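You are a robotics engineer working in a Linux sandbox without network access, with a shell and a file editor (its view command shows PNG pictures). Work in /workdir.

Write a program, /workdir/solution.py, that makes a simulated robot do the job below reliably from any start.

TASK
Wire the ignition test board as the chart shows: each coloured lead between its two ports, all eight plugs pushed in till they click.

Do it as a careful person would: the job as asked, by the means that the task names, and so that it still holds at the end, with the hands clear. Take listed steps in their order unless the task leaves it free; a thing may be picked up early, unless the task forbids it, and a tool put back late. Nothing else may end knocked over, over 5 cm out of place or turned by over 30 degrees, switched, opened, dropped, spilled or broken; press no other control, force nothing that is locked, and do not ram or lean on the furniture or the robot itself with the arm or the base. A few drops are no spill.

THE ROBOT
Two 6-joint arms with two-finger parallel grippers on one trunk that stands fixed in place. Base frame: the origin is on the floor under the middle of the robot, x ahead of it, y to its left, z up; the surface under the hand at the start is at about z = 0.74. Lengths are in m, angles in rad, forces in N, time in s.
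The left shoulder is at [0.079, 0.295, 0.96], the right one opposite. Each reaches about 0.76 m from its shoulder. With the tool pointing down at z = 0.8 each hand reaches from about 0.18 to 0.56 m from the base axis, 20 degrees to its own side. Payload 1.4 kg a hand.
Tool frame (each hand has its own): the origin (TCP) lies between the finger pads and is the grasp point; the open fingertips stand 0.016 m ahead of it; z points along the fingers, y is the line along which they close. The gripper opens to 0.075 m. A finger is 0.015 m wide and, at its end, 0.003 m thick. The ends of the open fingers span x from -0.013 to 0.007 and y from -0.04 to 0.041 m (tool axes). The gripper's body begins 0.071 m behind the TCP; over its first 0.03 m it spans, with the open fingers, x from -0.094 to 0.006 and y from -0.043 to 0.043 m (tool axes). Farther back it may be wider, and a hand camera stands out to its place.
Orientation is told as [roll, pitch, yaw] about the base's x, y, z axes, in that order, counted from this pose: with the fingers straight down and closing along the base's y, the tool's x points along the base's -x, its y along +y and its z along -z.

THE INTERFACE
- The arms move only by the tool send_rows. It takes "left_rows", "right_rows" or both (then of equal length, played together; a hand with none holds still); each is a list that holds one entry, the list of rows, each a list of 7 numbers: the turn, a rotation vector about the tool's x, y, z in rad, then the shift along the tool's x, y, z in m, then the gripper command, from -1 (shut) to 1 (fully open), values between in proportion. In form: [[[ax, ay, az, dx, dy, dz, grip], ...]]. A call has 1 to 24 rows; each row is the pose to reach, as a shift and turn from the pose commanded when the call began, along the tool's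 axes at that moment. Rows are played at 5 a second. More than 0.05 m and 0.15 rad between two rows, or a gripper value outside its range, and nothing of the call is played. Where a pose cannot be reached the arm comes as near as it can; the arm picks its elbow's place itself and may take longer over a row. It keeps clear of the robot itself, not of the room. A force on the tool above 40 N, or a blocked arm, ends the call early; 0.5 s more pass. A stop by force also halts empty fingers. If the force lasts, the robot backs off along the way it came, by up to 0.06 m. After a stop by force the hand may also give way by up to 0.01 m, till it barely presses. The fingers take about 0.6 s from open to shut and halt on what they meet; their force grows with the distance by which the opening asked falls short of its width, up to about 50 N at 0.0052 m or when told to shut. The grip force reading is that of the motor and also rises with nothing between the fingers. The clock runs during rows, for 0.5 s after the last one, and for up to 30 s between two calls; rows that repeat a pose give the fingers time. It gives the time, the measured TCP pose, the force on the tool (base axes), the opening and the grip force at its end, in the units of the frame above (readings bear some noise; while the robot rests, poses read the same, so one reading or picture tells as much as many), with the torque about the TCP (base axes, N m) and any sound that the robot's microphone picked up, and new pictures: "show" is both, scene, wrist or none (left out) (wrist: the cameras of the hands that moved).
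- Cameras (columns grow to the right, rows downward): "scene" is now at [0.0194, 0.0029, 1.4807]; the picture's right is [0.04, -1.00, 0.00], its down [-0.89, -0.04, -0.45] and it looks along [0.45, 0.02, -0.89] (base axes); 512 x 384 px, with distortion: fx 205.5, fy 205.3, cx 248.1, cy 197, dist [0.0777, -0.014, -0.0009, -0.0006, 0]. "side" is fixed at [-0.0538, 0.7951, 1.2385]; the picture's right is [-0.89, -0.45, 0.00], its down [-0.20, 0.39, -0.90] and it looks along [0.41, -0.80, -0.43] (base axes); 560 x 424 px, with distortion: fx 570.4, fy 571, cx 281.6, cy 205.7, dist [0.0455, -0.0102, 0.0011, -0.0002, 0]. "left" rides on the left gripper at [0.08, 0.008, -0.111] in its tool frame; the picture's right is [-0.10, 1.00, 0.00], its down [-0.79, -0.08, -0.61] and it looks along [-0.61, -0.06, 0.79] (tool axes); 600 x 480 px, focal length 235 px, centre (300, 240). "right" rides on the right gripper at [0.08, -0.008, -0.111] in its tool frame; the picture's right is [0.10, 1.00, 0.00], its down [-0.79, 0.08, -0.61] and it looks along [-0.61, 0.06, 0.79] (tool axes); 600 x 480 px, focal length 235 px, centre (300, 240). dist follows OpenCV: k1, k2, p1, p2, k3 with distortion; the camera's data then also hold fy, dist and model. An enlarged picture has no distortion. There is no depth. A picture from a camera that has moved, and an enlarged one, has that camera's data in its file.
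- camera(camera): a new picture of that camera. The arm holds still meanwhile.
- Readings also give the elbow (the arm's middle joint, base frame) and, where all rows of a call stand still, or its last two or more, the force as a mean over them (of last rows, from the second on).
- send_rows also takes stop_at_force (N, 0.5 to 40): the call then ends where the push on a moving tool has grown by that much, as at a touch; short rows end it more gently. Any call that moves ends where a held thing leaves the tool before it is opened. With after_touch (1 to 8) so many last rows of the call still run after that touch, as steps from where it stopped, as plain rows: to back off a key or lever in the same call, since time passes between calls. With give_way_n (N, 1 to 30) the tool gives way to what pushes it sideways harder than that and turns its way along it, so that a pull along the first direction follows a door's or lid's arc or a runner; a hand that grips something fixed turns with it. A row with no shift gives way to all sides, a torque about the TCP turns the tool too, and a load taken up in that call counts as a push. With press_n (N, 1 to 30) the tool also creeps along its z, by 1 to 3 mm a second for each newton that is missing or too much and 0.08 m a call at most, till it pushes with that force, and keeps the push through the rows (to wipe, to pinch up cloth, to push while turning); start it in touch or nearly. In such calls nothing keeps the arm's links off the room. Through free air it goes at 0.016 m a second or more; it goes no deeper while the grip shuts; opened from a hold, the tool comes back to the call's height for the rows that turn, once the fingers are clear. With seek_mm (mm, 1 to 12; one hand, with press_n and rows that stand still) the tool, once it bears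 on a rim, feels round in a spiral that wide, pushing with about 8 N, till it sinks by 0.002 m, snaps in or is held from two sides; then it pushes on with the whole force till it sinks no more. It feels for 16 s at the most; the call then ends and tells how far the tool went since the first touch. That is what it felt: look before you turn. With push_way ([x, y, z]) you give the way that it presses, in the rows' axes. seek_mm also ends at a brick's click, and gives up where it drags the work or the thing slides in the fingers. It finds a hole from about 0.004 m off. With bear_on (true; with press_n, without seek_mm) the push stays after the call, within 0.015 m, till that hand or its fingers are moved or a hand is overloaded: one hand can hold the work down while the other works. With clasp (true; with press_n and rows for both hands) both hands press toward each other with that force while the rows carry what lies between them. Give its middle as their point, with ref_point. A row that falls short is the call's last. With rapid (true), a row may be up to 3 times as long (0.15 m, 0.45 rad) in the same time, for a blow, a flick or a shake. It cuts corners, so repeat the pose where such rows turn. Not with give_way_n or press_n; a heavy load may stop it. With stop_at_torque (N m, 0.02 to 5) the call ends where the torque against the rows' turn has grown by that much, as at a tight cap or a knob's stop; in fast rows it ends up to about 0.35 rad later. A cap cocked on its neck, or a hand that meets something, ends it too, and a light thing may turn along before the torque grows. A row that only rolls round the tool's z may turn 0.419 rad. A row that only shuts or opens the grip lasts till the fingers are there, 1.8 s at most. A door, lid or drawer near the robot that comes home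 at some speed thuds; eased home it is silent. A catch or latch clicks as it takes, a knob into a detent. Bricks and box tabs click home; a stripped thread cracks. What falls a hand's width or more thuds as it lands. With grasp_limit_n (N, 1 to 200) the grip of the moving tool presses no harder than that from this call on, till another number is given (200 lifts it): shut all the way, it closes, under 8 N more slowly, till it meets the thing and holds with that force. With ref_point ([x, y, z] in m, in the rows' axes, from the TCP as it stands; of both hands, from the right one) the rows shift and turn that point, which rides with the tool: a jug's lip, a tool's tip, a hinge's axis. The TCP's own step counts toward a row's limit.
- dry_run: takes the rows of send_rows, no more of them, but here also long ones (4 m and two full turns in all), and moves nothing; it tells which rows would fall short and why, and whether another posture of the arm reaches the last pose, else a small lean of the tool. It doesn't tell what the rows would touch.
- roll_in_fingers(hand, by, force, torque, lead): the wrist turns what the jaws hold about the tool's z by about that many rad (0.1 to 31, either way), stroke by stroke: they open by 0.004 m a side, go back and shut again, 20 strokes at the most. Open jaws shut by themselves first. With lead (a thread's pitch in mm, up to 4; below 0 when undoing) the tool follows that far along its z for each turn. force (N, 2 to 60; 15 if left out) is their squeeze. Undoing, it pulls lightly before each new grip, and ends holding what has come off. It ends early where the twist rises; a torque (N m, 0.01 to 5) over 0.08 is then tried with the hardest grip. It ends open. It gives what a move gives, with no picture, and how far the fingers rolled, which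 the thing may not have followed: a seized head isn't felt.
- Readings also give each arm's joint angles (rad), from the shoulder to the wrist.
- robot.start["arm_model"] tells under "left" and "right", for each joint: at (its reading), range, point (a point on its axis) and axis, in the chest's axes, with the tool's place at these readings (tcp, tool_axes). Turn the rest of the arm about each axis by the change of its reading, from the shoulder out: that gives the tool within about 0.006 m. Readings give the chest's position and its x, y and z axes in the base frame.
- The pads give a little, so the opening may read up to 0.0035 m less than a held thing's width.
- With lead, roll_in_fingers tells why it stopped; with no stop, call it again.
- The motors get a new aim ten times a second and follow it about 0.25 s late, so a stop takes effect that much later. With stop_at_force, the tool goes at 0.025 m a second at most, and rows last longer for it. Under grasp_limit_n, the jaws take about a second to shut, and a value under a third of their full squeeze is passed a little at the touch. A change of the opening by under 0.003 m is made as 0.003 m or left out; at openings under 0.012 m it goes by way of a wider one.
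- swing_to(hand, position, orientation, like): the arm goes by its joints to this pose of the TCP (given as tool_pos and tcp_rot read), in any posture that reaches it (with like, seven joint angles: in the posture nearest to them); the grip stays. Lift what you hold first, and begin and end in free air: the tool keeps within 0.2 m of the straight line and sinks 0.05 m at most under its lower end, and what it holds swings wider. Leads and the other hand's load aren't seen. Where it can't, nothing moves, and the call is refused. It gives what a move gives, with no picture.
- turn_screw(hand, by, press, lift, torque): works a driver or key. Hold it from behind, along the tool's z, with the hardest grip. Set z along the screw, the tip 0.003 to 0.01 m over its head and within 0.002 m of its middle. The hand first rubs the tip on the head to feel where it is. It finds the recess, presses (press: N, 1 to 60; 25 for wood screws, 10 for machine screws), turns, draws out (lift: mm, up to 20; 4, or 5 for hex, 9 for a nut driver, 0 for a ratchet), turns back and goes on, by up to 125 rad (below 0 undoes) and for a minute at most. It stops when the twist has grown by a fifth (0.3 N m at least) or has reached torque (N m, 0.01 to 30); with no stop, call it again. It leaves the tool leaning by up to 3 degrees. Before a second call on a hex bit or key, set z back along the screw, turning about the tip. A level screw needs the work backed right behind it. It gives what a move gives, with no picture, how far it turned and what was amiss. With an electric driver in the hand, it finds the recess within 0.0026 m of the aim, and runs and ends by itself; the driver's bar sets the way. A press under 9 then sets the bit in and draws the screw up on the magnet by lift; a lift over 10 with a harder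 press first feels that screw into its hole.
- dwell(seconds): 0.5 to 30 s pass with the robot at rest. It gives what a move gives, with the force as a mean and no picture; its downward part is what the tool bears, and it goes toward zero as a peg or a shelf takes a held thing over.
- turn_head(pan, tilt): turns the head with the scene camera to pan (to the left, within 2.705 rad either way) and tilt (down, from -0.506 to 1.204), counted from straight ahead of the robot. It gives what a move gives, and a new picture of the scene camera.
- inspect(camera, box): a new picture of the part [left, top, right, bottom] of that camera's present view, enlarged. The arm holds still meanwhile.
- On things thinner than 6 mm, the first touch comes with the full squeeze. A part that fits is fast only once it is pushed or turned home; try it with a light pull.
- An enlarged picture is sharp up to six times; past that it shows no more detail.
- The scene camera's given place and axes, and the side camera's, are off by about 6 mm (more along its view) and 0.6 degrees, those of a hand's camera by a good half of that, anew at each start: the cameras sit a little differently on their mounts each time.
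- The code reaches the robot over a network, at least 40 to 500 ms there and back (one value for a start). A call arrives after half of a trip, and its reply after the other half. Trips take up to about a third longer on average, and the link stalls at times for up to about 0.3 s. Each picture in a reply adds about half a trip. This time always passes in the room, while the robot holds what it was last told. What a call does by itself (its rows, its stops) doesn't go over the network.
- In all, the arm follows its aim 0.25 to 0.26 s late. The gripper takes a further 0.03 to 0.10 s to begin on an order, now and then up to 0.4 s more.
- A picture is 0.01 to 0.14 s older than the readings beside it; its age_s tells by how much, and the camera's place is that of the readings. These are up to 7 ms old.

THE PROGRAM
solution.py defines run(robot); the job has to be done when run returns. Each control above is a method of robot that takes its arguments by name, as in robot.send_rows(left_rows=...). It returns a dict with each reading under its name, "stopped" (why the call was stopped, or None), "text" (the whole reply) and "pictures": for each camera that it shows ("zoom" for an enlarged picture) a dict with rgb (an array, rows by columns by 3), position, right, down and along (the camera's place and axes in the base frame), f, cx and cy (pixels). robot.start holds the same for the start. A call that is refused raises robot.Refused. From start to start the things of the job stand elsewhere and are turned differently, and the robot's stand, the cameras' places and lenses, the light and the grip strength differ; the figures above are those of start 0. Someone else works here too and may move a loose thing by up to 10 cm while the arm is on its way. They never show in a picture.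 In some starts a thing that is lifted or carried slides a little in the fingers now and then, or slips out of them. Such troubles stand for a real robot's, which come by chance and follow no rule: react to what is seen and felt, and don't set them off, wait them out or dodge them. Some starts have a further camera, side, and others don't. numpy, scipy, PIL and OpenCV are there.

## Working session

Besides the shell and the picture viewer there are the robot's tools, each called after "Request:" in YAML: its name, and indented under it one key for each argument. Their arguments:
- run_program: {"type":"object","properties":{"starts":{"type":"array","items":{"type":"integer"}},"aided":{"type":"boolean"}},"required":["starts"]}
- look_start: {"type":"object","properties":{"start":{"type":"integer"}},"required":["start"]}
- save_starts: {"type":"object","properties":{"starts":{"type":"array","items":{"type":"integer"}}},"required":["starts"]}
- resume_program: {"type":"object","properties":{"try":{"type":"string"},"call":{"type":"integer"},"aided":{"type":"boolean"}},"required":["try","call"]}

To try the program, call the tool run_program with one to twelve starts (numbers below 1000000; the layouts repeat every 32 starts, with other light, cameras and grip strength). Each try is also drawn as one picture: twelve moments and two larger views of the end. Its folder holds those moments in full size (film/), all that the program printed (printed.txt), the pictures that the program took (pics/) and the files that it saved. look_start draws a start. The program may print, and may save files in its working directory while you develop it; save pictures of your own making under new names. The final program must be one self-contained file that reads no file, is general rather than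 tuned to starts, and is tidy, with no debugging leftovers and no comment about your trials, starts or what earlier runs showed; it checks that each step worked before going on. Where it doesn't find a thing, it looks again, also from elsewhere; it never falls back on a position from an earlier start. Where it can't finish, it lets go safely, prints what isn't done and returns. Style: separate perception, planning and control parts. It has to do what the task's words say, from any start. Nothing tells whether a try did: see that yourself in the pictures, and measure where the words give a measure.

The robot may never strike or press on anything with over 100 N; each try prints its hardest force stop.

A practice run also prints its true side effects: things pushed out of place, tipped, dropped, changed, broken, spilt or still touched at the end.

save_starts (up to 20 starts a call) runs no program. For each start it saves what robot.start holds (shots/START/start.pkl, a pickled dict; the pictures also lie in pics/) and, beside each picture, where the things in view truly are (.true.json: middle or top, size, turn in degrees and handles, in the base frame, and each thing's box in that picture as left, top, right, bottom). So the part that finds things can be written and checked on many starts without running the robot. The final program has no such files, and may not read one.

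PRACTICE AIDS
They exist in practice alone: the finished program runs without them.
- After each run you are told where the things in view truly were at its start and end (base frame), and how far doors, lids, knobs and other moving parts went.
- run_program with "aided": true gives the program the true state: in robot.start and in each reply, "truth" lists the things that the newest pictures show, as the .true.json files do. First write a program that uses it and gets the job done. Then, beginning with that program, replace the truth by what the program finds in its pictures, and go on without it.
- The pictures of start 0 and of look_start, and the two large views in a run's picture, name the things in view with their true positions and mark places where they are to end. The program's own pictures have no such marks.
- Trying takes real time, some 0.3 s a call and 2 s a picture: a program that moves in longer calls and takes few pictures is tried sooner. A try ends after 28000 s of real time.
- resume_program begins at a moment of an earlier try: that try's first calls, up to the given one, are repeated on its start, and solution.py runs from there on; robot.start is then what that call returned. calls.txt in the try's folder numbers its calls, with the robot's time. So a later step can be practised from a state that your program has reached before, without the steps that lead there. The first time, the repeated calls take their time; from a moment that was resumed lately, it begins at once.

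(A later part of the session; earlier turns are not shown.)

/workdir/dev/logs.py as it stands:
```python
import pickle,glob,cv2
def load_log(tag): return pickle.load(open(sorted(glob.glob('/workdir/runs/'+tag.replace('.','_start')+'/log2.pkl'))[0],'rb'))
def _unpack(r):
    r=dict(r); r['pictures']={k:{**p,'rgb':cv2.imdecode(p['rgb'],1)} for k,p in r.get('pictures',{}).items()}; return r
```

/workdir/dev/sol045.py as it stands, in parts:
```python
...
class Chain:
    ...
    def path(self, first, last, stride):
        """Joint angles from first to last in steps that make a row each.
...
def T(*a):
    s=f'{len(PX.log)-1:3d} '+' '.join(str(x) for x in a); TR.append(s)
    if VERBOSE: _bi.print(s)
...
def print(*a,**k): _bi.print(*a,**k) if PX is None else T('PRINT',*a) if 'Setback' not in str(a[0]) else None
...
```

Request:
run_program:
  starts: [32,34,35,37,38,39,42,44,45,46,47,49]
  aided: true

```text
start 32: the program ran to its end; ended at 700 s after 667 calls; force stops 0; side effects: none; picture: runs/045_start32/film.png
truly, at the start (base frame, m): red lead middle [0.265, 0.031, 0.742]; red bullet plug middle [0.245, 0.229, 0.746], turned 7.0 degrees; red bullet plug middle [0.285, -0.167, 0.746], turned -174.0 degrees; white lead middle [0.289, 0.057, 0.743]; white bullet plug middle [0.285, 0.215, 0.746], turned 178.0 degrees; white bullet plug middle [0.311, -0.1, 0.746], turned 13.0 degrees; yellow lead middle [0.316, 0.042, 0.742]; yellow bullet plug middle [0.312, 0.241, 0.746], turned 155.0 degrees; yellow bullet plug middle [0.321, -0.156, 0.746], turned 179.0 degrees; green lead middle [0.344, 0.08, 0.742]; green bullet plug middle [0.347, 0.239, 0.746], turned 0.0 degrees; green bullet plug middle [0.341, -0.079, 0.746], turned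 13.0 degrees; case dowel middle [0.34, 0.4, 0.754], turned 90.0 degrees; thrust washer middle [0.282, 0.4, 0.748], turned 90.0 degrees; countershaft middle [0.45, 0.395, 0.795], turned 90.0 degrees; shift drum middle [0.4, 0.445, 0.791], turned 90.0 degrees
truly, at the end (base frame, m): red lead middle [0.455, 0.192, 0.884]; red bullet plug middle [0.433, 0.288, 0.786], turned 152.0 degrees; red bullet plug middle [0.433, 0.103, 0.786], turned -22.0 degrees; white lead middle [0.437, 0.159, 0.872]; white bullet plug middle [0.433, 0.212, 0.787], turned 129.0 degrees; white bullet plug middle [0.433, 0.141, 0.786], turned -57.0 degrees; yellow lead middle [0.444, -0.063, 0.886]; yellow bullet plug middle [0.433, 0.027, 0.786], turned 131.0 degrees; yellow bullet plug middle [0.433, -0.157, 0.786], turned 37.0 degrees; green lead middle [0.446, -0.039, 0.874]; green bullet plug middle [0.433, -0.011, 0.786], turned -164.0 degrees; green bullet plug middle [0.433, -0.08, 0.787], turned 29.0 degrees; shift drum middle [0.4, 0.445, 0.791], turned 90.0 degrees; countershaft middle [0.45, 0.395, 0.795], turned 90.0 degrees; case dowel middle [0.34, 0.45, 0.754], turned 90.0 degrees; main shaft middle [0.5, 0.445, 0.803], turned 90.0 degrees
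seated 8 calls 668 setbacks 2 rests 2

start 34: the program ran to its end; ended at 546 s after 430 calls; force stops 0; side effects: none; picture: runs/045_start34/film.png
truly, at the start (base frame, m): red lead middle [0.363, 0.132, 0.742]; red bullet plug middle [0.39, 0.329, 0.746], turned -5.0 degrees; red bullet plug middle [0.336, -0.065, 0.746], turned 170.0 degrees; white lead middle [0.356, 0.012, 0.747]; white bullet plug middle [0.324, 0.167, 0.746], turned -170.0 degrees; white bullet plug middle [0.392, -0.143, 0.746], turned 19.0 degrees; yellow lead middle [0.407, 0.105, 0.744]; yellow bullet plug middle [0.427, 0.302, 0.746], turned 177.0 degrees; yellow bullet plug middle [0.347, -0.082, 0.746], turned -18.0 degrees; green lead middle [0.446, -0.021, 0.742]; green bullet plug middle [0.453, 0.138, 0.746], turned -1.0 degrees; green bullet plug middle [0.439, -0.18, 0.746], turned 9.0 degrees; thrust washer middle [0.382, 0.4, 0.748], turned 90.0 degrees; case dowel middle [0.44, 0.4, 0.754], turned 90.0 degrees; thrust washer middle [0.382, 0.45, 0.748], turned 90.0 degrees; countershaft middle [0.55, 0.395, 0.795], turned 90.0 degrees
truly, at the end (base frame, m): red lead middle [0.544, 0.19, 0.886]; red bullet plug middle [0.533, 0.288, 0.786], turned 173.0 degrees; red bullet plug middle [0.533, 0.103, 0.786], turned -70.0 degrees; white lead middle [0.539, 0.172, 0.873]; white bullet plug middle [0.533, 0.212, 0.786], turned -68.0 degrees; white bullet plug middle [0.533, 0.141, 0.786], turned -112.0 degrees; yellow lead middle [0.549, -0.058, 0.882]; yellow bullet plug middle [0.533, 0.027, 0.786], turned -55.0 degrees; yellow bullet plug middle [0.533, -0.157, 0.786], turned -46.0 degrees; green lead middle [0.542, -0.036, 0.874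]; green bullet plug middle [0.533, -0.011, 0.786], turned -114.0 degrees; green bullet plug middle [0.533, -0.08, 0.786], turned 23.0 degrees; shift drum middle [0.5, 0.445, 0.791], turned 90.0 degrees; thrust washer middle [0.382, 0.45, 0.748], turned 90.0 degrees; case dowel middle [0.44, 0.45, 0.754], turned 90.0 degrees; thrust washer middle [0.382, 0.4, 0.748], turned 90.0 degrees
seated 8 calls 431 setbacks 0 rests 2

start 35: the program ran to its end; ended at 494 s after 431 calls; force stops 0; side effects: none; picture: runs/045_start35/film.png
truly, at the start (base frame, m): red lead middle [0.241, 0.077, 0.742]; red bullet plug middle [0.244, 0.276, 0.746], turned 7.0 degrees; red bullet plug middle [0.237, -0.122, 0.746], turned 178.0 degrees; white lead middle [0.284, -0.036, 0.742]; white bullet plug middle [0.279, 0.123, 0.746], turned -180.0 degrees; white bullet plug middle [0.289, -0.195, 0.746], turned 9.0 degrees; yellow lead middle [0.328, 0.003, 0.742]; yellow bullet plug middle [0.329, 0.202, 0.746], turned 177.0 degrees; yellow bullet plug middle [0.327, -0.196, 0.746], turned 161.0 degrees; green lead middle [0.36, 0.035, 0.742]; green bullet plug middle [0.366, 0.194, 0.746], turned -1.0 degrees; green bullet plug middle [0.354, -0.124, 0.746], turned 10.0 degrees; case dowel middle [0.34, 0.35, 0.754], turned 90.0 degrees; countershaft middle [0.45, 0.345, 0.795], turned 90.0 degrees; thrust washer middle [0.282, 0.35, 0.748], turned 90.0 degrees; shift drum middle [0.4, 0.395, 0.791], turned 90.0 degrees
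truly, at the end (base frame, m): red lead middle [0.442, 0.138, 0.885]; red bullet plug middle [0.433, 0.238, 0.786], turned -164.0 degrees; red bullet plug middle [0.433, 0.053, 0.786], turned -100.0 degrees; white lead middle [0.446, 0.114, 0.873]; white bullet plug middle [0.433, 0.162, 0.787], turned 147.0 degrees; white bullet plug middle [0.433, 0.091, 0.786], turned -4.0 degrees; yellow lead middle [0.457, -0.11, 0.882]; yellow bullet plug middle [0.433, -0.023, 0.786], turned -179.0 degrees; yellow bullet plug middle [0.433, -0.207, 0.786], turned 38.0 degrees; green lead middle [0.446, -0.092, 0.874]; green bullet plug middle [0.433, -0.061, 0.786], turned 161.0 degrees; green bullet plug middle [0.433, -0.13, 0.786], turned 15.0 degrees; shift drum middle [0.4, 0.395, 0.791], turned 90.0 degrees; blue work t-shirt middle [0.418, -0.407, 0.783], its own corners (two of the hem, then the upper outer ends) [[0.535, -0.441, 0.742], [0.465, -0.3, 0.742], [0.414, -0.329, 0.749], [0.443, -0.449, 0.741]], the middle of its top edge [0.351, -0.303, 0.745], 12% lying open; countershaft middle [0.45, 0.345, 0.795], turned 90.0 degrees; main shaft middle [0.5, 0.395, 0.803], turned 90.0 degrees
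seated 8 calls 432 setbacks 0 rests 2

start 37: the program ran to its end; ended at 632 s after 409 calls; force stops 0; side effects: none; picture: runs/045_start37/film.png
truly, at the start (base frame, m): red lead middle [0.294, 0.104, 0.742]; red bullet plug middle [0.3, 0.303, 0.746], turned 7.0 degrees; red bullet plug middle [0.288, -0.095, 0.746], turned 178.0 degrees; white lead middle [0.338, 0.021, 0.742]; white bullet plug middle [0.335, 0.18, 0.746], turned 180.0 degrees; white bullet plug middle [0.341, -0.138, 0.746], turned 9.0 degrees; yellow lead middle [0.377, 0.059, 0.742]; yellow bullet plug middle [0.377, 0.259, 0.746], turned 178.0 degrees; yellow bullet plug middle [0.378, -0.139, 0.746], turned 160.0 degrees; green lead middle [0.408, 0.111, 0.742]; green bullet plug middle [0.416, 0.269, 0.746], turned -1.0 degrees; green bullet plug middle [0.401, -0.048, 0.746], turned 9.0 degrees; blue work t-shirt middle [0.469, -0.357, 0.783], its own corners (two of the hem, then the upper outer ends) [[0.585, -0.391, 0.742], [0.515, -0.249, 0.742], [0.464, -0.279, 0.749], [0.493, -0.399, 0.741]], the middle of its top edge [0.401, -0.253, 0.745], 12% lying open; thrust washer middle [0.332, 0.4, 0.748], turned 90.0 degrees; case dowel middle [0.39, 0.4, 0.754], turned 90.0 degrees; countershaft middle [0.5, 0.395, 0.795], turned 90.0 degrees
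truly, at the end (base frame, m): red lead middle [0.491, 0.193, 0.886]; red bullet plug middle [0.483, 0.288, 0.786], turned 180.0 degrees; red bullet plug middle [0.483, 0.103, 0.786], turned -79.0 degrees; white lead middle [0.488, 0.171, 0.874]; white bullet plug middle [0.483, 0.212, 0.786], turned -178.0 degrees; white bullet plug middle [0.483, 0.141, 0.786], turned -23.0 degrees; yellow lead middle [0.508, -0.056, 0.879]; yellow bullet plug middle [0.483, 0.027, 0.786], turned -123.0 degrees; yellow bullet plug middle [0.483, -0.157, 0.786], turned 4.0 degrees; green lead middle [0.481, -0.041, 0.873]; green bullet plug middle [0.483, -0.08, 0.786], turned -101.0 degrees; green bullet plug middle [0.483, -0.011, 0.786], turned -28.0 degrees; shift drum middle [0.45, 0.445, 0.791], turned 90.0 degrees; case dowel middle [0.39, 0.45, 0.754], turned 90.0 degrees; thrust washer middle [0.332, 0.45, 0.748], turned 90.0 degrees; countershaft middle [0.5, 0.395, 0.795], turned 90.0 degrees
seated 8 calls 410 setbacks 1 rests 3

start 38: the program ran to its end; ended at 686 s after 461 calls; force stops 0; side effects: none; picture: runs/045_start38/film.png
truly, at the start (base frame, m): red lead middle [0.324, 0.007, 0.742]; red bullet plug middle [0.343, 0.206, 0.746], turned 1.0 degrees; red bullet plug middle [0.306, -0.191, 0.746], turned 174.0 degrees; white lead middle [0.331, -0.098, 0.743]; white bullet plug middle [0.314, 0.059, 0.746], turned -172.0 degrees; white bullet plug middle [0.324, -0.257, 0.746], turned -4.0 degrees; yellow lead middle [0.371, -0.072, 0.742]; yellow bullet plug middle [0.348, 0.125, 0.746], turned 18.0 degrees; yellow bullet plug middle [0.36, -0.27, 0.746], turned 124.0 degrees; green lead middle [0.381, -0.027, 0.744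]; green bullet plug middle [0.392, 0.131, 0.746], turned 173.0 degrees; green bullet plug middle [0.355, -0.183, 0.746], turned -9.0 degrees; thrust washer middle [0.332, 0.3, 0.748], turned 90.0 degrees; case dowel middle [0.39, 0.3, 0.754], turned 90.0 degrees; blue work t-shirt middle [0.468, -0.457, 0.783], its own corners (two of the hem, then the upper outer ends) [[0.585, -0.491, 0.742], [0.515, -0.35, 0.742], [0.464, -0.379, 0.749], [0.493, -0.499, 0.741]], the middle of its top edge [0.401, -0.353, 0.745], 12% lying open; thrust washer middle [0.332, 0.35, 0.748], turned 90.0 degrees
truly, at the end (base frame, m): red lead middle [0.49, 0.092, 0.886]; red bullet plug middle [0.483, 0.188, 0.786], turned -177.0 degrees; red bullet plug middle [0.483, 0.003, 0.786], turned -90.0 degrees; white lead middle [0.487, 0.071, 0.875]; white bullet plug middle [0.483, 0.112, 0.786], turned -167.0 degrees; white bullet plug middle [0.483, 0.041, 0.786], turned -57.0 degrees; yellow lead middle [0.505, -0.156, 0.881]; yellow bullet plug middle [0.483, -0.073, 0.786], turned -124.0 degrees; yellow bullet plug middle [0.483, -0.257, 0.786], turned 20.0 degrees; green lead middle [0.5, -0.138, 0.872]; green bullet plug middle [0.483, -0.111, 0.786], turned -130.0 degrees; green bullet plug middle [0.483, -0.18, 0.786], turned 4.0 degrees; blue work t-shirt middle [0.468, -0.457, 0.783], its own corners (two of the hem, then the upper outer ends) [[0.585, -0.491, 0.742], [0.515, -0.35, 0.742], [0.464, -0.379, 0.749], [0.493, -0.499, 0.741]], the middle of its top edge [0.401, -0.353, 0.745], 12% lying open; shift drum middle [0.45, 0.345, 0.791], turned 90.0 degrees; case dowel middle [0.39, 0.35, 0.754], turned 90.0 degrees; purple marked gear middle [0.32, 0.56, 0.748],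 turned 90.0 degrees
seated 8 calls 462 setbacks 1 rests 2

start 39: the program ran to its end; ended at 398 s after 349 calls; force stops 0; side effects: none; picture: runs/045_start39/film.png
truly, at the start (base frame, m): red lead middle [0.276, 0.105, 0.742]; red bullet plug middle [0.278, 0.304, 0.746], turned 174.0 degrees; red bullet plug middle [0.274, -0.094, 0.746], turned 178.0 degrees; white lead middle [0.309, 0.061, 0.743]; white bullet plug middle [0.288, 0.219, 0.746], turned -173.0 degrees; white bullet plug middle [0.335, -0.095, 0.746], turned 10.0 degrees; yellow lead middle [0.359, 0.081, 0.742]; yellow bullet plug middle [0.337, 0.279, 0.746], turned -175.0 degrees; yellow bullet plug middle [0.369, -0.117, 0.746], turned 106.0 degrees; green lead middle [0.408, 0.01, 0.742]; green bullet plug middle [0.411, 0.169, 0.746], turned 0.0 degrees; green bullet plug middle [0.405, -0.149, 0.746], turned 11.0 degrees; thrust washer middle [0.332, 0.4, 0.748], turned 90.0 degrees; case dowel middle [0.39, 0.4, 0.754], turned 90.0 degrees; countershaft middle [0.5, 0.395, 0.795], turned 90.0 degrees; shift drum middle [0.45, 0.445, 0.791], turned 90.0 degrees
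truly, at the end (base frame, m): red lead middle [0.49, 0.193, 0.886]; red bullet plug middle [0.483, 0.288, 0.786], turned 179.0 degrees; red bullet plug middle [0.483, 0.103, 0.786], turned -80.0 degrees; white lead middle [0.488, 0.17, 0.874]; white bullet plug middle [0.483, 0.212, 0.786], turned -178.0 degrees; white bullet plug middle [0.483, 0.141, 0.786], turned -47.0 degrees; yellow lead middle [0.495, -0.042, 0.871]; yellow bullet plug middle [0.483, 0.027, 0.786], turned -90.0 degrees; yellow bullet plug middle [0.483, -0.157, 0.786], turned 0.0 degrees; green lead middle [0.502, -0.039, 0.872]; green bullet plug middle [0.483, -0.011, 0.786], turned -160.0 degrees; green bullet plug middle [0.483, -0.08, 0.786], turned 15.0 degrees; shift drum middle [0.45, 0.445, 0.791], turned 90.0 degrees; case dowel middle [0.39, 0.45, 0.754], turned 90.0 degrees; blue work t-shirt middle [0.469, -0.357, 0.783], its own corners (two of the hem, then the upper outer ends) [[0.585, -0.391, 0.742], [0.515, -0.249, 0.742], [0.464, -0.279, 0.749], [0.493, -0.399, 0.741]], the middle of its top edge [0.401, -0.253, 0.745], 12% lying open; countershaft middle [0.5, 0.395, 0.795], turned 90.0 degrees
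seated 8 calls 350 setbacks 0 rests 1

start 42: the program ran to its end; ended at 375 s after 303 calls; force stops 0; side effects: none; picture: runs/045_start42/film.png
truly, at the start (base frame, m): red lead middle [0.284, -0.019, 0.742]; red bullet plug middle [0.284, 0.18, 0.746], turned 8.0 degrees; red bullet plug middle [0.283, -0.218, 0.746], turned 179.0 degrees; white lead middle [0.326, -0.029, 0.742]; white bullet plug middle [0.339, 0.129, 0.746], turned 174.0 degrees; white bullet plug middle [0.313, -0.188, 0.746], turned 3.0 degrees; yellow lead middle [0.364, -0.031, 0.742]; yellow bullet plug middle [0.37, 0.168, 0.746], turned 176.0 degrees; yellow bullet plug middle [0.358, -0.229, 0.746], turned 159.0 degrees; green lead middle [0.404, -0.01, 0.742]; green bullet plug middle [0.402, 0.149, 0.746], turned 2.0 degrees; green bullet plug middle [0.406, -0.169, 0.746], turned 12.0 degrees; thrust washer middle [0.332, 0.35, 0.748], turned 90.0 degrees; case dowel middle [0.39, 0.35, 0.754], turned 90.0 degrees; countershaft middle [0.5, 0.345, 0.795], turned 90.0 degrees; shift drum middle [0.45, 0.395, 0.791], turned 90.0 degrees
truly, at the end (base frame, m): red lead middle [0.49, 0.141, 0.886]; red bullet plug middle [0.483, 0.238, 0.786], turned -178.0 degrees; red bullet plug middle [0.483, 0.053, 0.786], turned -75.0 degrees; white lead middle [0.494, 0.109, 0.867]; white bullet plug middle [0.483, 0.162, 0.786], turned 177.0 degrees; white bullet plug middle [0.483, 0.091, 0.786], turned -58.0 degrees; yellow lead middle [0.503, -0.114, 0.882]; yellow bullet plug middle [0.483, -0.023, 0.786], turned -146.0 degrees; yellow bullet plug middle [0.483, -0.207, 0.786], turned 2.0 degrees; green lead middle [0.488, -0.092, 0.875]; green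 bullet plug middle [0.483, -0.061, 0.786], turned -98.0 degrees; green bullet plug middle [0.483, -0.13, 0.786], turned 7.0 degrees; blue work t-shirt middle [0.468, -0.407, 0.783], its own corners (two of the hem, then the upper outer ends) [[0.585, -0.441, 0.742], [0.515, -0.3, 0.742], [0.464, -0.329, 0.749], [0.493, -0.449, 0.741]], the middle of its top edge [0.401, -0.303, 0.745], 12% lying open; shift drum middle [0.45, 0.395, 0.791], turned 90.0 degrees; case dowel middle [0.39, 0.4, 0.754], turned 90.0 degrees; thrust washer middle [0.332, 0.4, 0.748], turned 90.0 degrees
seated 8 calls 304 setbacks 0 rests 0

start 44: the program ran to its end; ended at 647 s after 397 calls; force stops 0; side effects: none; picture: runs/045_start44/film.png
truly, at the start (base frame, m): red lead middle [0.363, 0.132, 0.742]; red bullet plug middle [0.374, 0.331, 0.746], turned -2.0 degrees; red bullet plug middle [0.353, -0.067, 0.746], turned 177.0 degrees; white lead middle [0.378, 0.114, 0.744]; white bullet plug middle [0.306, 0.253, 0.746], turned -145.0 degrees; white bullet plug middle [0.415, -0.04, 0.746], turned 10.0 degrees; yellow lead middle [0.423, 0.032, 0.742]; yellow bullet plug middle [0.424, 0.231, 0.746], turned 176.0 degrees; yellow bullet plug middle [0.423, -0.167, 0.746], turned 176.0 degrees; green lead middle [0.46, 0.032, 0.742]; green bullet plug middle [0.464, 0.191, 0.746], turned 0.0 degrees; green bullet plug middle [0.455, -0.127, 0.746], turned 10.0 degrees; thrust washer middle [0.382, 0.4, 0.748], turned 90.0 degrees; case dowel middle [0.44, 0.4, 0.754], turned 90.0 degrees; thrust washer middle [0.382, 0.45, 0.748], turned 90.0 degrees; countershaft middle [0.55, 0.395, 0.795], turned 90.0 degrees
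truly, at the end (base frame, m): red lead middle [0.547, 0.19, 0.885]; red bullet plug middle [0.533, 0.288, 0.786], turned -174.0 degrees; red bullet plug middle [0.533, 0.103, 0.786], turned -69.0 degrees; white lead middle [0.544, 0.167, 0.872]; white bullet plug middle [0.533, 0.212, 0.786], turned -158.0 degrees; white bullet plug middle [0.533, 0.141, 0.786], turned -66.0 degrees; yellow lead middle [0.55, -0.056, 0.882]; yellow bullet plug middle [0.533, 0.027, 0.786], turned -101.0 degrees; yellow bullet plug middle [0.533, -0.157, 0.786], turned 2.0 degrees; green lead middle [0.545, -0.037, 0.874]; green bullet plug middle [0.533, -0.011, 0.786], turned -126.0 degrees; green bullet plug middle [0.533, -0.08, 0.786], turned 23.0 degrees; thrust washer middle [0.382, 0.45, 0.748], turned 90.0 degrees; thrust washer middle [0.382, 0.4, 0.748], turned 90.0 degrees; shift drum middle [0.5, 0.445, 0.791], turned 90.0 degrees; case dowel middle [0.44, 0.45, 0.754], turned 90.0 degrees
seated 8 calls 398 setbacks 0 rests 2

start 45: the program ran to its end; ended at 559 s after 479 calls; force stops 0; side effects: none; picture: runs/045_start45/film.png
truly, at the start (base frame, m): red lead middle [0.34, -0.015, 0.742]; red bullet plug middle [0.341, 0.184, 0.746], turned 8.0 degrees; red bullet plug middle [0.338, -0.214, 0.746], turned 179.0 degrees; white lead middle [0.379, 0.072, 0.742]; white bullet plug middle [0.383, 0.231, 0.746], turned 177.0 degrees; white bullet plug middle [0.376, -0.087, 0.746], turned 5.0 degrees; yellow lead middle [0.399, 0.014, 0.742]; yellow bullet plug middle [0.424, 0.212, 0.746], turned 171.0 degrees; yellow bullet plug middle [0.375, -0.183, 0.746], turned 155.0 degrees; green lead middle [0.459, 0.025, 0.742];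 green bullet plug middle [0.46, 0.184, 0.746], turned 1.0 degrees; green bullet plug middle [0.459, -0.134, 0.746], turned 11.0 degrees; thrust washer middle [0.382, 0.35, 0.748], turned 90.0 degrees; case dowel middle [0.44, 0.35, 0.754], turned 90.0 degrees; countershaft middle [0.55, 0.345, 0.795], turned 90.0 degrees; thrust washer middle [0.382, 0.4, 0.748], turned 90.0 degrees
truly, at the end (base frame, m): red lead middle [0.547, 0.139, 0.885]; red bullet plug middle [0.533, 0.238, 0.786], turned 174.0 degrees; red bullet plug middle [0.533, 0.053, 0.786], turned -83.0 degrees; white lead middle [0.542, 0.118, 0.873]; white bullet plug middle [0.533, 0.162, 0.786], turned 174.0 degrees; white bullet plug middle [0.533, 0.091, 0.786], turned -79.0 degrees; yellow lead middle [0.555, -0.11, 0.882]; yellow bullet plug middle [0.533, -0.023, 0.786], turned 125.0 degrees; yellow bullet plug middle [0.533, -0.207, 0.786], turned 112.0 degrees; green lead middle [0.544, -0.086, 0.873]; green bullet plug middle [0.533, -0.061, 0.786], turned -103.0 degrees; green bullet plug middle [0.533, -0.13, 0.786], turned 22.0 degrees; shift drum middle [0.5, 0.395, 0.791], turned 90.0 degrees; thrust washer middle [0.382, 0.4, 0.748], turned 90.0 degrees; case dowel middle [0.44, 0.4, 0.754], turned 90.0 degrees; blue work t-shirt middle [0.518, -0.407, 0.783], its own corners (two of the hem, then the upper outer ends) [[0.635, -0.441, 0.742], [0.565, -0.3, 0.742], [0.514, -0.329, 0.749], [0.543, -0.449, 0.741]], the middle of its top edge [0.451, -0.303, 0.745], 12% lying open
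seated 8 calls 480 setbacks 1 rests 4

start 46: the program ran to its end; ended at 412 s after 326 calls; force stops 0; side effects: none; picture: runs/045_start46/film.png
truly, at the start (base frame, m): red lead middle [0.37, 0.076, 0.742]; red bullet plug middle [0.385, 0.274, 0.746], turned 0.0 degrees; red bullet plug middle [0.354, -0.123, 0.746], turned 174.0 degrees; white lead middle [0.39, -0.054, 0.744]; white bullet plug middle [0.414, 0.103, 0.746], turned 162.0 degrees; white bullet plug middle [0.387, -0.213, 0.746], turned 3.0 degrees; yellow lead middle [0.405, 0.006, 0.743]; yellow bullet plug middle [0.37, 0.201, 0.746], turned -179.0 degrees; yellow bullet plug middle [0.424, -0.192, 0.746], turned 8.0 degrees; green lead middle [0.458, 0.005, 0.742]; green bullet plug middle [0.458, 0.164, 0.746], turned 1.0 degrees; green bullet plug middle [0.458, -0.154, 0.746], turned 7.0 degrees; thrust washer middle [0.382, 0.4, 0.748], turned 90.0 degrees; thrust washer middle [0.382, 0.35, 0.748], turned 90.0 degrees; purple marked gear middle [0.37, 0.61, 0.748], turned 90.0 degrees; case dowel middle [0.44, 0.4, 0.754], turned 90.0 degrees
truly, at the end (base frame, m): red lead middle [0.546, 0.139, 0.885]; red bullet plug middle [0.533, 0.238, 0.786], turned -180.0 degrees; red bullet plug middle [0.533, 0.053, 0.786], turned -80.0 degrees; white lead middle [0.54, 0.118, 0.874]; white bullet plug middle [0.533, 0.162, 0.786], turned 153.0 degrees; white bullet plug middle [0.533, 0.091, 0.786], turned -19.0 degrees; yellow lead middle [0.547, -0.108, 0.883]; yellow bullet plug middle [0.533, -0.023, 0.786], turned -97.0 degrees; yellow bullet plug middle [0.533, -0.207, 0.786], turned -5.0 degrees; green lead middle [0.543, -0.086, 0.873];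 green bullet plug middle [0.533, -0.061, 0.786], turned -97.0 degrees; green bullet plug middle [0.533, -0.13, 0.786], turned 6.0 degrees; thrust washer middle [0.382, 0.4, 0.748], turned 90.0 degrees; shift drum middle [0.5, 0.395, 0.791], turned 90.0 degrees; case dowel middle [0.44, 0.4, 0.754], turned 90.0 degrees; thrust washer middle [0.382, 0.35, 0.748], turned 90.0 degrees
seated 8 calls 327 setbacks 0 rests 1

start 47: the program ran to its end; ended at 549 s after 422 calls; force stops 0; side effects: none; picture: runs/045_start47/film.png
truly, at the start (base frame, m): red lead middle [0.304, 0.034, 0.743]; red bullet plug middle [0.346, 0.227, 0.746], turned -7.0 degrees; red bullet plug middle [0.295, -0.16, 0.746], turned -172.0 degrees; white lead middle [0.317, -0.05, 0.744]; white bullet plug middle [0.314, 0.109, 0.746], turned 11.0 degrees; white bullet plug middle [0.319, -0.209, 0.746], turned 178.0 degrees; yellow lead middle [0.311, -0.011, 0.742]; yellow bullet plug middle [0.293, 0.183, 0.746], turned 170.0 degrees; yellow bullet plug middle [0.354, -0.202, 0.746], turned -176.0 degrees; green lead middle [0.396, -0.003, 0.742]; green bullet plug middle [0.39, 0.156, 0.746], turned 3.0 degrees; green bullet plug middle [0.402, -0.162, 0.746], turned 14.0 degrees; thrust washer middle [0.332, 0.3, 0.748], turned 90.0 degrees; case dowel middle [0.39, 0.3, 0.754], turned 90.0 degrees; blue work t-shirt middle [0.469, -0.457, 0.783], its own corners (two of the hem, then the upper outer ends) [[0.585, -0.491, 0.742], [0.515, -0.349, 0.742], [0.464, -0.379, 0.749], [0.493, -0.499, 0.741]], the middle of its top edge [0.401, -0.353, 0.745], 12% lying open; thrust washer middle [0.332, 0.35, 0.748], turned 90.0 degrees
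truly, at the end (base frame, m): red lead middle [0.493, 0.093, 0.81]; red bullet plug middle [0.483, 0.188, 0.786], turned 175.0 degrees; red bullet plug middle [0.483, 0.003, 0.786], turned 15.0 degrees; white lead middle [0.488, 0.058, 0.854]; white bullet plug middle [0.483, 0.112, 0.79], turned 164.0 degrees; white bullet plug middle [0.483, 0.041, 0.786], turned -83.0 degrees; yellow lead middle [0.513, -0.157, 0.874]; yellow bullet plug middle [0.483, -0.073, 0.786], turned -122.0 degrees; yellow bullet plug middle [0.483, -0.257, 0.786], turned 5.0 degrees; green lead middle [0.493, -0.138, 0.874]; green bullet plug middle [0.483, -0.111, 0.786], turned -136.0 degrees; green bullet plug middle [0.483, -0.18, 0.786], turned 18.0 degrees; blue work t-shirt middle [0.469, -0.457, 0.783], its own corners (two of the hem, then the upper outer ends) [[0.585, -0.491, 0.742], [0.515, -0.349, 0.742], [0.464, -0.379, 0.749], [0.493, -0.499, 0.741]], the middle of its top edge [0.401, -0.353, 0.745], 12% lying open; shift drum middle [0.45, 0.345, 0.791], turned 90.0 degrees; purple marked gear middle [0.32, 0.56, 0.748], turned 90.0 degrees; case dowel middle [0.39, 0.35, 0.754], turned 90.0 degrees
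seated 8 calls 423 setbacks 0 rests 3

start 49: the program ran to its end; ended at 605 s after 411 calls; force stops 0; side effects: none; picture: runs/045_start49/film.png
truly, at the start (base frame, m): red lead middle [0.305, -0.007, 0.742]; red bullet plug middle [0.317, 0.192, 0.746], turned 5.0 degrees; red bullet plug middle [0.293, -0.206, 0.746], turned 176.0 degrees; white lead middle [0.324, -0.032, 0.742]; white bullet plug middle [0.325, 0.127, 0.746], turned 178.0 degrees; white bullet plug middle [0.324, -0.191, 0.746], turned 6.0 degrees; yellow lead middle [0.357, -0.007, 0.742]; yellow bullet plug middle [0.351, 0.192, 0.746], turned 180.0 degrees; yellow bullet plug middle [0.363, -0.206, 0.746], turned 163.0 degrees; green lead middle [0.401, -0.062, 0.742]; green bullet plug middle [0.403, 0.097, 0.746], turned 1.0 degrees; green bullet plug middle [0.4, -0.221, 0.746], turned 11.0 degrees; thrust washer middle [0.332, 0.3, 0.748], turned 90.0 degrees; case dowel middle [0.39, 0.3, 0.754], turned 90.0 degrees; countershaft middle [0.5, 0.295, 0.795], turned 90.0 degrees; shift drum middle [0.45, 0.345, 0.791], turned 90.0 degrees
truly, at the end (base frame, m): red lead middle [0.495, 0.089, 0.885]; red bullet plug middle [0.483, 0.188, 0.786], turned 170.0 degrees; red bullet plug middle [0.483, 0.003, 0.786], turned -91.0 degrees; white lead middle [0.493, 0.066, 0.872]; white bullet plug middle [0.483, 0.112, 0.786], turned -170.0 degrees; white bullet plug middle [0.483, 0.041, 0.786], turned -43.0 degrees; yellow lead middle [0.509, -0.155, 0.877]; yellow bullet plug middle [0.483, -0.073, 0.786], turned -101.0 degrees; yellow bullet plug middle [0.483, -0.257, 0.786], turned 5.0 degrees; green lead middle [0.488, -0.14, 0.875]; green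 bullet plug middle [0.483, -0.111, 0.786], turned -98.0 degrees; green bullet plug middle [0.483, -0.18, 0.787], turned 20.0 degrees; blue work t-shirt middle [0.468, -0.457, 0.783], its own corners (two of the hem, then the upper outer ends) [[0.585, -0.491, 0.742], [0.515, -0.35, 0.742], [0.464, -0.379, 0.749], [0.493, -0.499, 0.741]], the middle of its top edge [0.401, -0.353, 0.745], 12% lying open; shift drum middle [0.45, 0.345, 0.791], turned 90.0 degrees; case dowel middle [0.39, 0.35, 0.754], turned 90.0 degrees; thrust washer middle [0.332, 0.35, 0.748], turned 90.0 degrees
seated 8 calls 412 setbacks 1 rests 2
```

```bash
cd /workdir; python3 dev/tr.py 045.47; python3 dev/tr.py 045 | cut -c1-330; cat > dev/zs.py <<'EOF'
import sys; sys.path.insert(0,'/workdir/dev')
import logs as S, numpy as np
# height changes of plugs that stand in ports
for tag in sys.argv[1:]:
    L=S.load_log(tag); last={}
    for n,e in enumerate(L):
        for t in e[2].get('truth',[]):
            if 'plug' in t['name'] and t['centre'][2]<0.80 and t['centre'][2]>0.78 and t['tilt']<15:
                k=(t['name'][:5],round(t['centre'][1],2)); z=round(t['centre'][2],3)
                if k in last and last[k][0]<=0.787 and z>0.787: print(tag,k,'rose',last[k],z,n)
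                last[k]=(z,n)
EOF
python3 dev/zs.py $(ls -d runs/045_* runs/041_* runs/040_* | sed 's/runs\///; s/_start/./')
```

```text
47 16 rgD (-81,-122)h-88 28/6:h-89d-1 @28[11,6,L28] F8>5 * F22>15
47 51 rg5 (-74,18)h169 25/-6:h156d17 @67[15,6,L19] REST(-118,55)
47 75 lg5 (-117,54)h131 25/-0:h129d11 @87[12,8,L23] F8>5 * F22>14
47 111 lwC (-168,138)h93 33/0:h93d3 @123[14,6,L33] F8>5 F22>11t3 [14,5,L30] F26>11t4 [14,5,L30] * F28>13t4
47 153 lw1 (-143,-37)h-138 33/0:h-136d24 @165[11,7,L35] F8>5 * F22>15t3
47 187 ryE (-129,-162)h-84 33/0:h-85d-2 @200[10,6,L31] F8>-1 F8>-0 F8>8x3 * F22>13
47 247 ry4 (-117,32)h142 15/-6:h141d5 @262[11,6,L18] REST(-180,21) P:Port_D_has_lost
47 270 rgD (-0,-145)h-180 47/0: @283[14,4,L48]
47 288 ry4 (-151,11)h147 25/-6:h146d-0 @300[11,6,L24] F8>5 F22>10 [11,5,L27] * F26>14
47 326 lr2 (-128,-22)h-143 5/0:h-142d-0 @338[11,6,L6] REST(-180,2)
47 346 lr2 (-169,13)h-145 31/12:h-144d6 @360[10,4,L32] F8>4 * F22>14t3
47 388 lrA (-53,291)h128 33/-20:h114d24 @400[12,8,L33] F8>5 * F22>15t3
32 10 lwC (-148,145)h88 33/-0:h88d-1 @25[11,5,L33] no24 no24 no24 no24 F8>1x5 F8>1 F8>1 F8>1 F8>1 F8>4x5 SB:not_find_its_hole REST(-154,132) F0>5t57x160
32 272 lr2 (-123,-30)h-136 33/6:h-137d14 @287[14,6,L28] no24 F8>-0 F8>-2 F8>8 * F22>14
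32 339 ryE (-111,-217)h-89 33/-0:h-90d-0 @352[10,6,L33] no24 no24 no24 F8>1 F8>3 F8>7 * F22>14t3x3
32 477 rgD (-95,-136)h-94 31/6:h-92d0 @491[10,5,L32] F8>4 F22>11 [10,2,L31] 511:body F26>14x3
32 517 rg5 (-63,32)h157 SB:does_not_stay_put
32 558 rg5 (-106,50)h140 31/-30:h138d17 @572[11,4,L29] F8>2 F8>0 F8>2 F8>1 F8>0t2 F8>4 * F22>14
34 253 lr2 (-153,-19)h-139 28/-6:h-139d2 @267[10,3,L27] F8>2 F8>0 F8>4 F22>9t3 [9,-0,L23] * F26>14
35 10 lwC (-153,102)h92 33/0:h92d-0 @25[12,6,L33] no24 no24 no24 no24 F8>0x5 F8>8 F22>9 [12,6,L30] no26 * F26s>14t3
35 266 lrA (-189,255)h89 noloc 33/6:h89d-1 @283[12,4,L34] no24 no24 no24 no24 no24 no18 no18 no18 no18 no18 F8>3 no22 no22 F19s>10t5 [12,2,L33] no26 no26 no22 F18s>10t3 [12,2,L33] no28 no28 no24 F20s>13t3 [12,2,L34]
37 46 lw1 (-100,17)h178 SB:of_the_white_plug
37 223 ry4 (-139,41)h138 25/-6:h139d-1 @237[12,4,L25] F8>7t3 F22>9 [12,4,L28] F26>9 [12,4,L27] F28>10 [12,4,L26]
38 10 rgD (-126,-143)h-107 33/0:h-104d2 @22[11,5,L34] 24:slip
38 66 lw1 (-104,6)h-175 33/6:h-173d26 @78[10,8,L29] F8>8t3 F22>9t4 [9,6,L22] F26>9t7 [9,6,L21] F28>9t8 [9,6,L21]
38 308 ryE (-119,-232)h-94 33/0:h-95d1 @320[11,6,L32] F8>1 F8>1 F8>3 F22>10t3 [11,4,L29] F26>10 [11,6,L29] no28 F28s>10 [11,6,L29]
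44 168 lrA (-159,260)h84 33/0:h87d0 @185[11,6,L35] F8>3 F8>-0 F8>1x3 F8>5 F22>11 [11,4,L30] * F26>14t3
45 145 rg5 (-146,24)h144 33/0:h146d20 @158[12,10,L29] F8>1 F8>1 F8>8 * F22>14
45 212 ryE (-156,-193)h-96 33/0:h-97d-1 @224[11,5,L32] SB:seen_in_the_hand REST(-149,-181) F0>4t57x156
45 353 ryE (-143,-221)h-91 33/0:h-90d4 @366[10,7,L33] F8>1 F8>1 F8>5 * F22>14
47 187 ryE (-129,-162)h-84 33/0:h-85d-2 @200[10,6,L31] F8>-1 F8>-0 F8>8x3 * F22>13
47 270 rgD (-0,-145)h-180 47/0: @283[14,4,L48]
49 10 rgD (-83,-181)h-93 28/6:h-91d-1 @26[13,5,L30] F8>2 F8>8 * F22>14t3
49 153 ry4 (-93,46)h133 SB:does_not_stay_put
040.9 ('white', 0.08) rose (0.786, 104) 0.799 113
040.9 ('white', 0.08) rose (0.783, 121) 0.799 137
040.9 ('white', 0.08) rose (0.787, 139) 0.795 140
040.9 ('white', 0.08) rose (0.787, 173) 0.798 220
040.9 ('white', 0.08) rose (0.787, 223) 0.794 224
040.9 ('white', 0.08) rose (0.786, 244) 0.794 245
040.9 ('white', 0.08) rose (0.785, 274) 0.798 295
040.9 ('white', 0.08) rose (0.787, 308) 0.795 323
040.9 ('white', 0.08) rose (0.785, 337) 0.793 338
040.9 ('white', 0.08) rose (0.787, 351) 0.788 352
040.9 ('white', 0.15) rose (0.786, 807) 0.788 810
040.9 ('white', 0.15) rose (0.787, 821) 0.788 823
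040.9 ('white', 0.15) rose (0.787, 856) 0.788 860
```

```bash
cd /workdir; awk '$1>=123 && $1<=153' runs/045_start47/trace.txt | cut -c1-150; awk '$1>=262 && $1<=288' runs/045_start47/trace.txt | cut -c1-150; echo; awk '$1>=505 && $1<=517' runs/045_start32/trace.txt | cut -c1-150; echo;  awk '$1>=298 && $1<=318' runs/045_start35/trace.txt | cut -c1-150; python3 - <<'EOF'
import sys; sys.path.insert(0,'/workdir/dev')
import logs as S
L=S.load_log('045.47'); last=None
for n,e in enumerate(L):
    if 'heard' in e[2].get('text',''): print(n,[l for l in e[2]['text'].split('\n') if 'heard' in l])
    for t in e[2].get('truth',[]):
        if t['name'].startswith('white') and 'plug' in t['name'] and abs(t['centre'][1]-.112)<.003 and t['centre'][2]<.8 and t['centre'][2]>.78:
            if t['centre']!=last: print(n,t['centre'],t['tilt']); last=t['centre']
EOF
```

```text
123  held out13.8 deep6.5 y0.0 lean32.9 yaw0.0 sh0.86 w9.9 truth-err[1.8 1.4 0.5] dip3
126  loc tip[-2.0 -1.2 29.8] tilt[-0.9 -0.1] err[10.5 -0.4 -3.5][-0.0 1.3 1.1]
127  held out13.8 deep5.7 y-0.0 lean32.3 yaw-0.2 sh0.81 w9.9 truth-err[0.4 -0.2 -0.3] dip89
129  loc tip[-1.2 1.6 4.3] tilt[-0.2 -0.2]
131  loc tip[0.6 0.1 4.7] tilt[-0.4 0.2]
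132  held out13.9 deep5.6 y-0.1 lean32.7 yaw-0.1 sh0.84 w9.9 truth-err[1.2 0.1 -0.3] dip90
134  loc tip[-0.6 -0.4 -2.0] tilt[-0.2 0.6]
135  press 8 slant0.0
136  loc tip[-0.1 -0.1 -4.8] tilt[-0.1 0.6]
137  held out13.9 deep4.6 y-0.1 lean30.2 yaw-0.2 sh0.70 w9.9 truth-err[0.6 -1.0 -0.6] dip90
139  press 22 slant0.0
140  loc tip[0.7 -0.1 -11.0] tilt[-2.7 1.2]
141  held out13.9 deep4.6 y-0.1 lean29.7 yaw-0.2 sh0.54 w9.9 truth-err[0.9 0.8 -0.4] dip89
143  press 26 slant0.0
144  loc tip[1.2 -0.1 -10.9] tilt[-3.6 1.3]
145  held out13.9 deep4.9 y-0.1 lean29.8 yaw-0.3 sh0.55 w9.9 truth-err[-0.1 -0.5 -1.1] dip89
147 TXT ['heard: snap']
147  press 28 slant0.0
148  loc tip[1.8 -0.1 -12.9] tilt[-4.0 1.1]
149  grip 0.021 0.0207
153 CHOOSE t=217 left white 1 -27.82 [-143.1 -36.9 -31.3] hd-138 dip19 truth-err[1.3 -0.6 -2.2] dip24 lean33 roll-0 c0.0 crowd [0.0, 1.0, 0.4, 0.0, 0.
262  held out11.1 deep6.4 y0.1 lean18.4 yaw0.2 sh0.77 w10.5 truth-err[-1.9 1.1 -0.4] dip5
262 REST [-179.7 20.9 -13.2] [-0.58 0.80 0.18]
264  loc  err[14.6 -5.5 0.3][-1.2 0.1 -0.6]
266  grip 0.026 0.0265
270  stands green D 0.55 [0.0]
270 PRINT Port D has lost its plug.
270  stands green D 1.14 [11.0]
270  stands green D 1.14 [11.0]
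270 CHOOSE t=360 right green D -39.93 [-0.0 -145.0 17.3] hd-180 dip90 truth-err[0.5 -0.0 5.5] dip90 lean47 roll0 c0.0 crowd [0.0, 1.0, 0.0, 0.0]
272  loc  err[8.2 -5.5 -0.5][-0.9 0.5 -1.1]
272  replan lean47 roll0 c0.0
274  loc 
276  loc 
278  loc 
280  loc 
280  closein True open26 [-2.5 -0.5 2.6] lean48 given13
281  grip 0.0 0.01
282  loc tip[-0.5 0.3 -8.9] tilt[0.1 -0.1]
283  held out14.4 deep4.0 y-0.1 lean47.8 yaw-0.0 sh0.44 w10.0 truth-err[-0.9 -0.4 -0.4] dip87
284  grip 0.021 0.0209
288 CHOOSE t=380 right yellow 4 -23.42 [-151.1 10.9 -35.8] hd147 dip0 truth-err[1.5 -1.0 -1.8] dip3 lean25 roll-6 c1.8 crowd [0.0, 1.0, 0.4]

505  held out9.8 deep2.3 y0.2 lean28.5 yaw-0.3 sh0.78 w10.3 truth-err[2.9 0.5 -1.1] dip89
507  press 22 slant0.0
508  loc tip[-1.1 -0.1 -10.8] tilt[-1.0 -0.4]
509  held out9.7 deep2.0 y0.2 lean30.7 yaw-0.3 sh0.57 w10.1 truth-err[3.8 0.6 -0.3] dip87
511 TXT ["right hand out of reach, approached as far as the arm can: row 9 (row 9: the arm would meet the robot's body; short by 0.004 m and 0.017 rad
511  press 26 slant0.0
512  loc tip[-3.3 -0.2 -14.1] tilt[1.3 0.6]
513  grip 0.021 0.0212
517 CHOOSE t=545 right green 5 -19.92 [-63.1 31.6 -32.4] hd157 dip15 truth-err[2.2 0.8 -5.9] dip34 lean-20 roll-20 c9.8 crowd [0.0]

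299  loc tip[0.9 -0.3 2.6] tilt[-0.5 -0.3]
300  held out12.4 deep1.8 y-0.2 lean32.8 yaw-0.2 sh0.83 w10.4 truth-err[1.6 -0.6 -0.3] dip89
302  loc tip[-0.4 -0.9 -1.5] tilt[-1.1 0.2]
303  press 8 slant0.0
304  loc tip[-1.0 0.0 -3.3] tilt[-1.4 0.2]
305  held out12.1 deep2.3 y-0.1 lean30.2 yaw-0.1 sh0.72 w10.4 truth-err[0.8 0.3 -0.3] dip90
306  cannot 22 the arm would meet the robot's body; short by 0.005 m
307  cannot 22 the arm would meet the robot's body; short by 0.009 m
309  press 19 slant2.8
310  loc tip[2.2 -0.1 -10.4] tilt[-4.9 0.9]
311  held out12.3 deep2.2 y-0.2 lean32.6 yaw-0.3 sh0.54 w10.3 truth-err[0.8 0.1 -0.6] dip89
312  cannot 26 the arm would meet the robot's body; short by 0.029 m
313  cannot 26 the arm would meet the robot's body; short by 0.008 m
314  cannot 22 the arm would meet the robot's body; short by 0.006 m
315  press 18 slant2.7
316  loc tip[0.7 -0.1 -10.4] tilt[-2.8 1.2]
317  held out12.4 deep2.2 y-0.2 lean33.2 yaw-0.3 sh0.53 w10.3 truth-err[1.0 0.7 -0.4] dip88
318  cannot 28 the arm would meet the robot's body; short by 0.008 m
45 ['heard: snap']
105 ['heard: snap']
133 [0.483, 0.112, 0.798] 0
135 [0.483, 0.112, 0.796] 0
139 [0.483, 0.112, 0.789] 1
143 [0.483, 0.112, 0.79] 1
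147 ['heard: snap']
147 [0.483, 0.112, 0.788] 0
181 ['heard: snap']
241 ['heard: snap']
320 ['heard: snap']
339 [0.483, 0.112, 0.789] 1
382 ['heard: snap']
402 [0.482, 0.112, 0.79] 2
407 [0.483, 0.112, 0.79] 2
416 ['heard: snap']
```

```bash
cd /workdir; cat > dev/t76.py <<'EOF'
import sys,re,glob; sys.path.insert(0,'/workdir/dev')
import logs as S, numpy as np, collections
rows=[]
for d in sorted(glob.glob('runs/045_*')+glob.glob('runs/041_*')):
    tag=d[5:].replace('_start','.'); L=S.load_log(tag); T=open(d+'/trace.txt').read().split('\n')
    col=port=None
    for i,l in enumerate(T):
        w=l.split()
        if len(w)>5 and w[1]=='CHOOSE': col,port=w[4],w[5]
        if len(w)>2 and w[1]=='press' and int(w[2])>10:
            n=int(w[0]); snap='snap' in L[n][2]['text']
            m=re.search(r'tip\[(\S+) (\S+) (\S+)\] tilt\[(\S+) (\S+)\]',T[i+1])
            if not m: continue
            tp=np.array(L[n][2][[k for k in L[n][1] if k.endswith('rows')][0][:-5]+'_tool_pos'])
            def z(e):
                c=[t for t in e[2].get('truth',[]) if t['name'].startswith(col) and 'plug' in t['name'] and np.linalg.norm(np.array(t['centre'])-tp)<.045]
                return min(c,key=lambda t:np.linalg.norm(np.array(t['centre'])-tp))['centre'][2] if c else None
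            later=[v for v in (z(e) for e in L[n+4:n+9]) if v]
            rows.append((snap,z(L[n+1]),later[-1] if later else None,-float(m[3]),int(w[2]),np.hypot(float(m[4]),float(m[5])),tag,n))
g=collections.defaultdict(list)
for r in rows: g[r[0],r[1]].append(r[3])
for k in sorted(g,key=str): print(k,len(g[k]),np.round(np.percentile(g[k],[0,10,50,90,100]),1))
for r in rows:
    if r[0] and (r[1] or 1)>.786 or not r[0] and r[3]>11.5: print(r)
EOF
python3 dev/t76.py
```

```text
(False, 0.788) 1 [12.8 12.8 12.8 12.8 12.8]
(False, 0.789) 1 [11. 11. 11. 11. 11.]
(False, 0.79) 16 [ 9.1  9.6 10.5 10.9 11. ]
(False, 0.791) 8 [8.9 9.  9.3 9.7 9.8]
(False, 0.792) 1 [8.3 8.3 8.3 8.3 8.3]
(False, None) 2 [ 9.2  9.5 10.8 12.1 12.4]
(True, 0.786) 181 [12.8 14.2 14.5 14.8 15.1]
(True, 0.787) 4 [13.5 13.6 13.8 14.  14.1]
(True, 0.788) 1 [12.9 12.9 12.9 12.9 12.9]
(True, None) 4 [13.7 13.9 14.4 14.5 14.6]
(False, None, None, 12.4, 22, np.float64(1.8439088914585775), '041.8', 40)
(True, None, None, 14.6, 22, np.float64(2.7459060435491964), '041.8', 46)
(True, None, None, 13.7, 26, np.float64(4.909175083453431), '041.8', 86)
(True, None, None, 14.4, 22, np.float64(1.746424919657298), '041.8', 433)
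(True, 0.787, 0.787, 13.9, 22, np.float64(1.9209372712298545), '045.32', 169)
(True, 0.787, 0.787, 14.1, 26, np.float64(1.4317821063276353), '045.32', 511)
(True, 0.787, 0.787, 13.8, 26, np.float64(2.6400757564888173), '045.35', 64)
(True, None, None, 14.4, 22, np.float64(3.111269837220809), '045.35', 260)
(False, 0.788, 0.788, 12.8, 20, np.float64(3.478505426185217), '045.35', 321)
(True, 0.788, 0.788, 12.9, 28, np.float64(4.148493702538308), '045.47', 147)
(True, 0.787, 0.787, 13.5, 22, np.float64(2.7), '045.49', 64)
```

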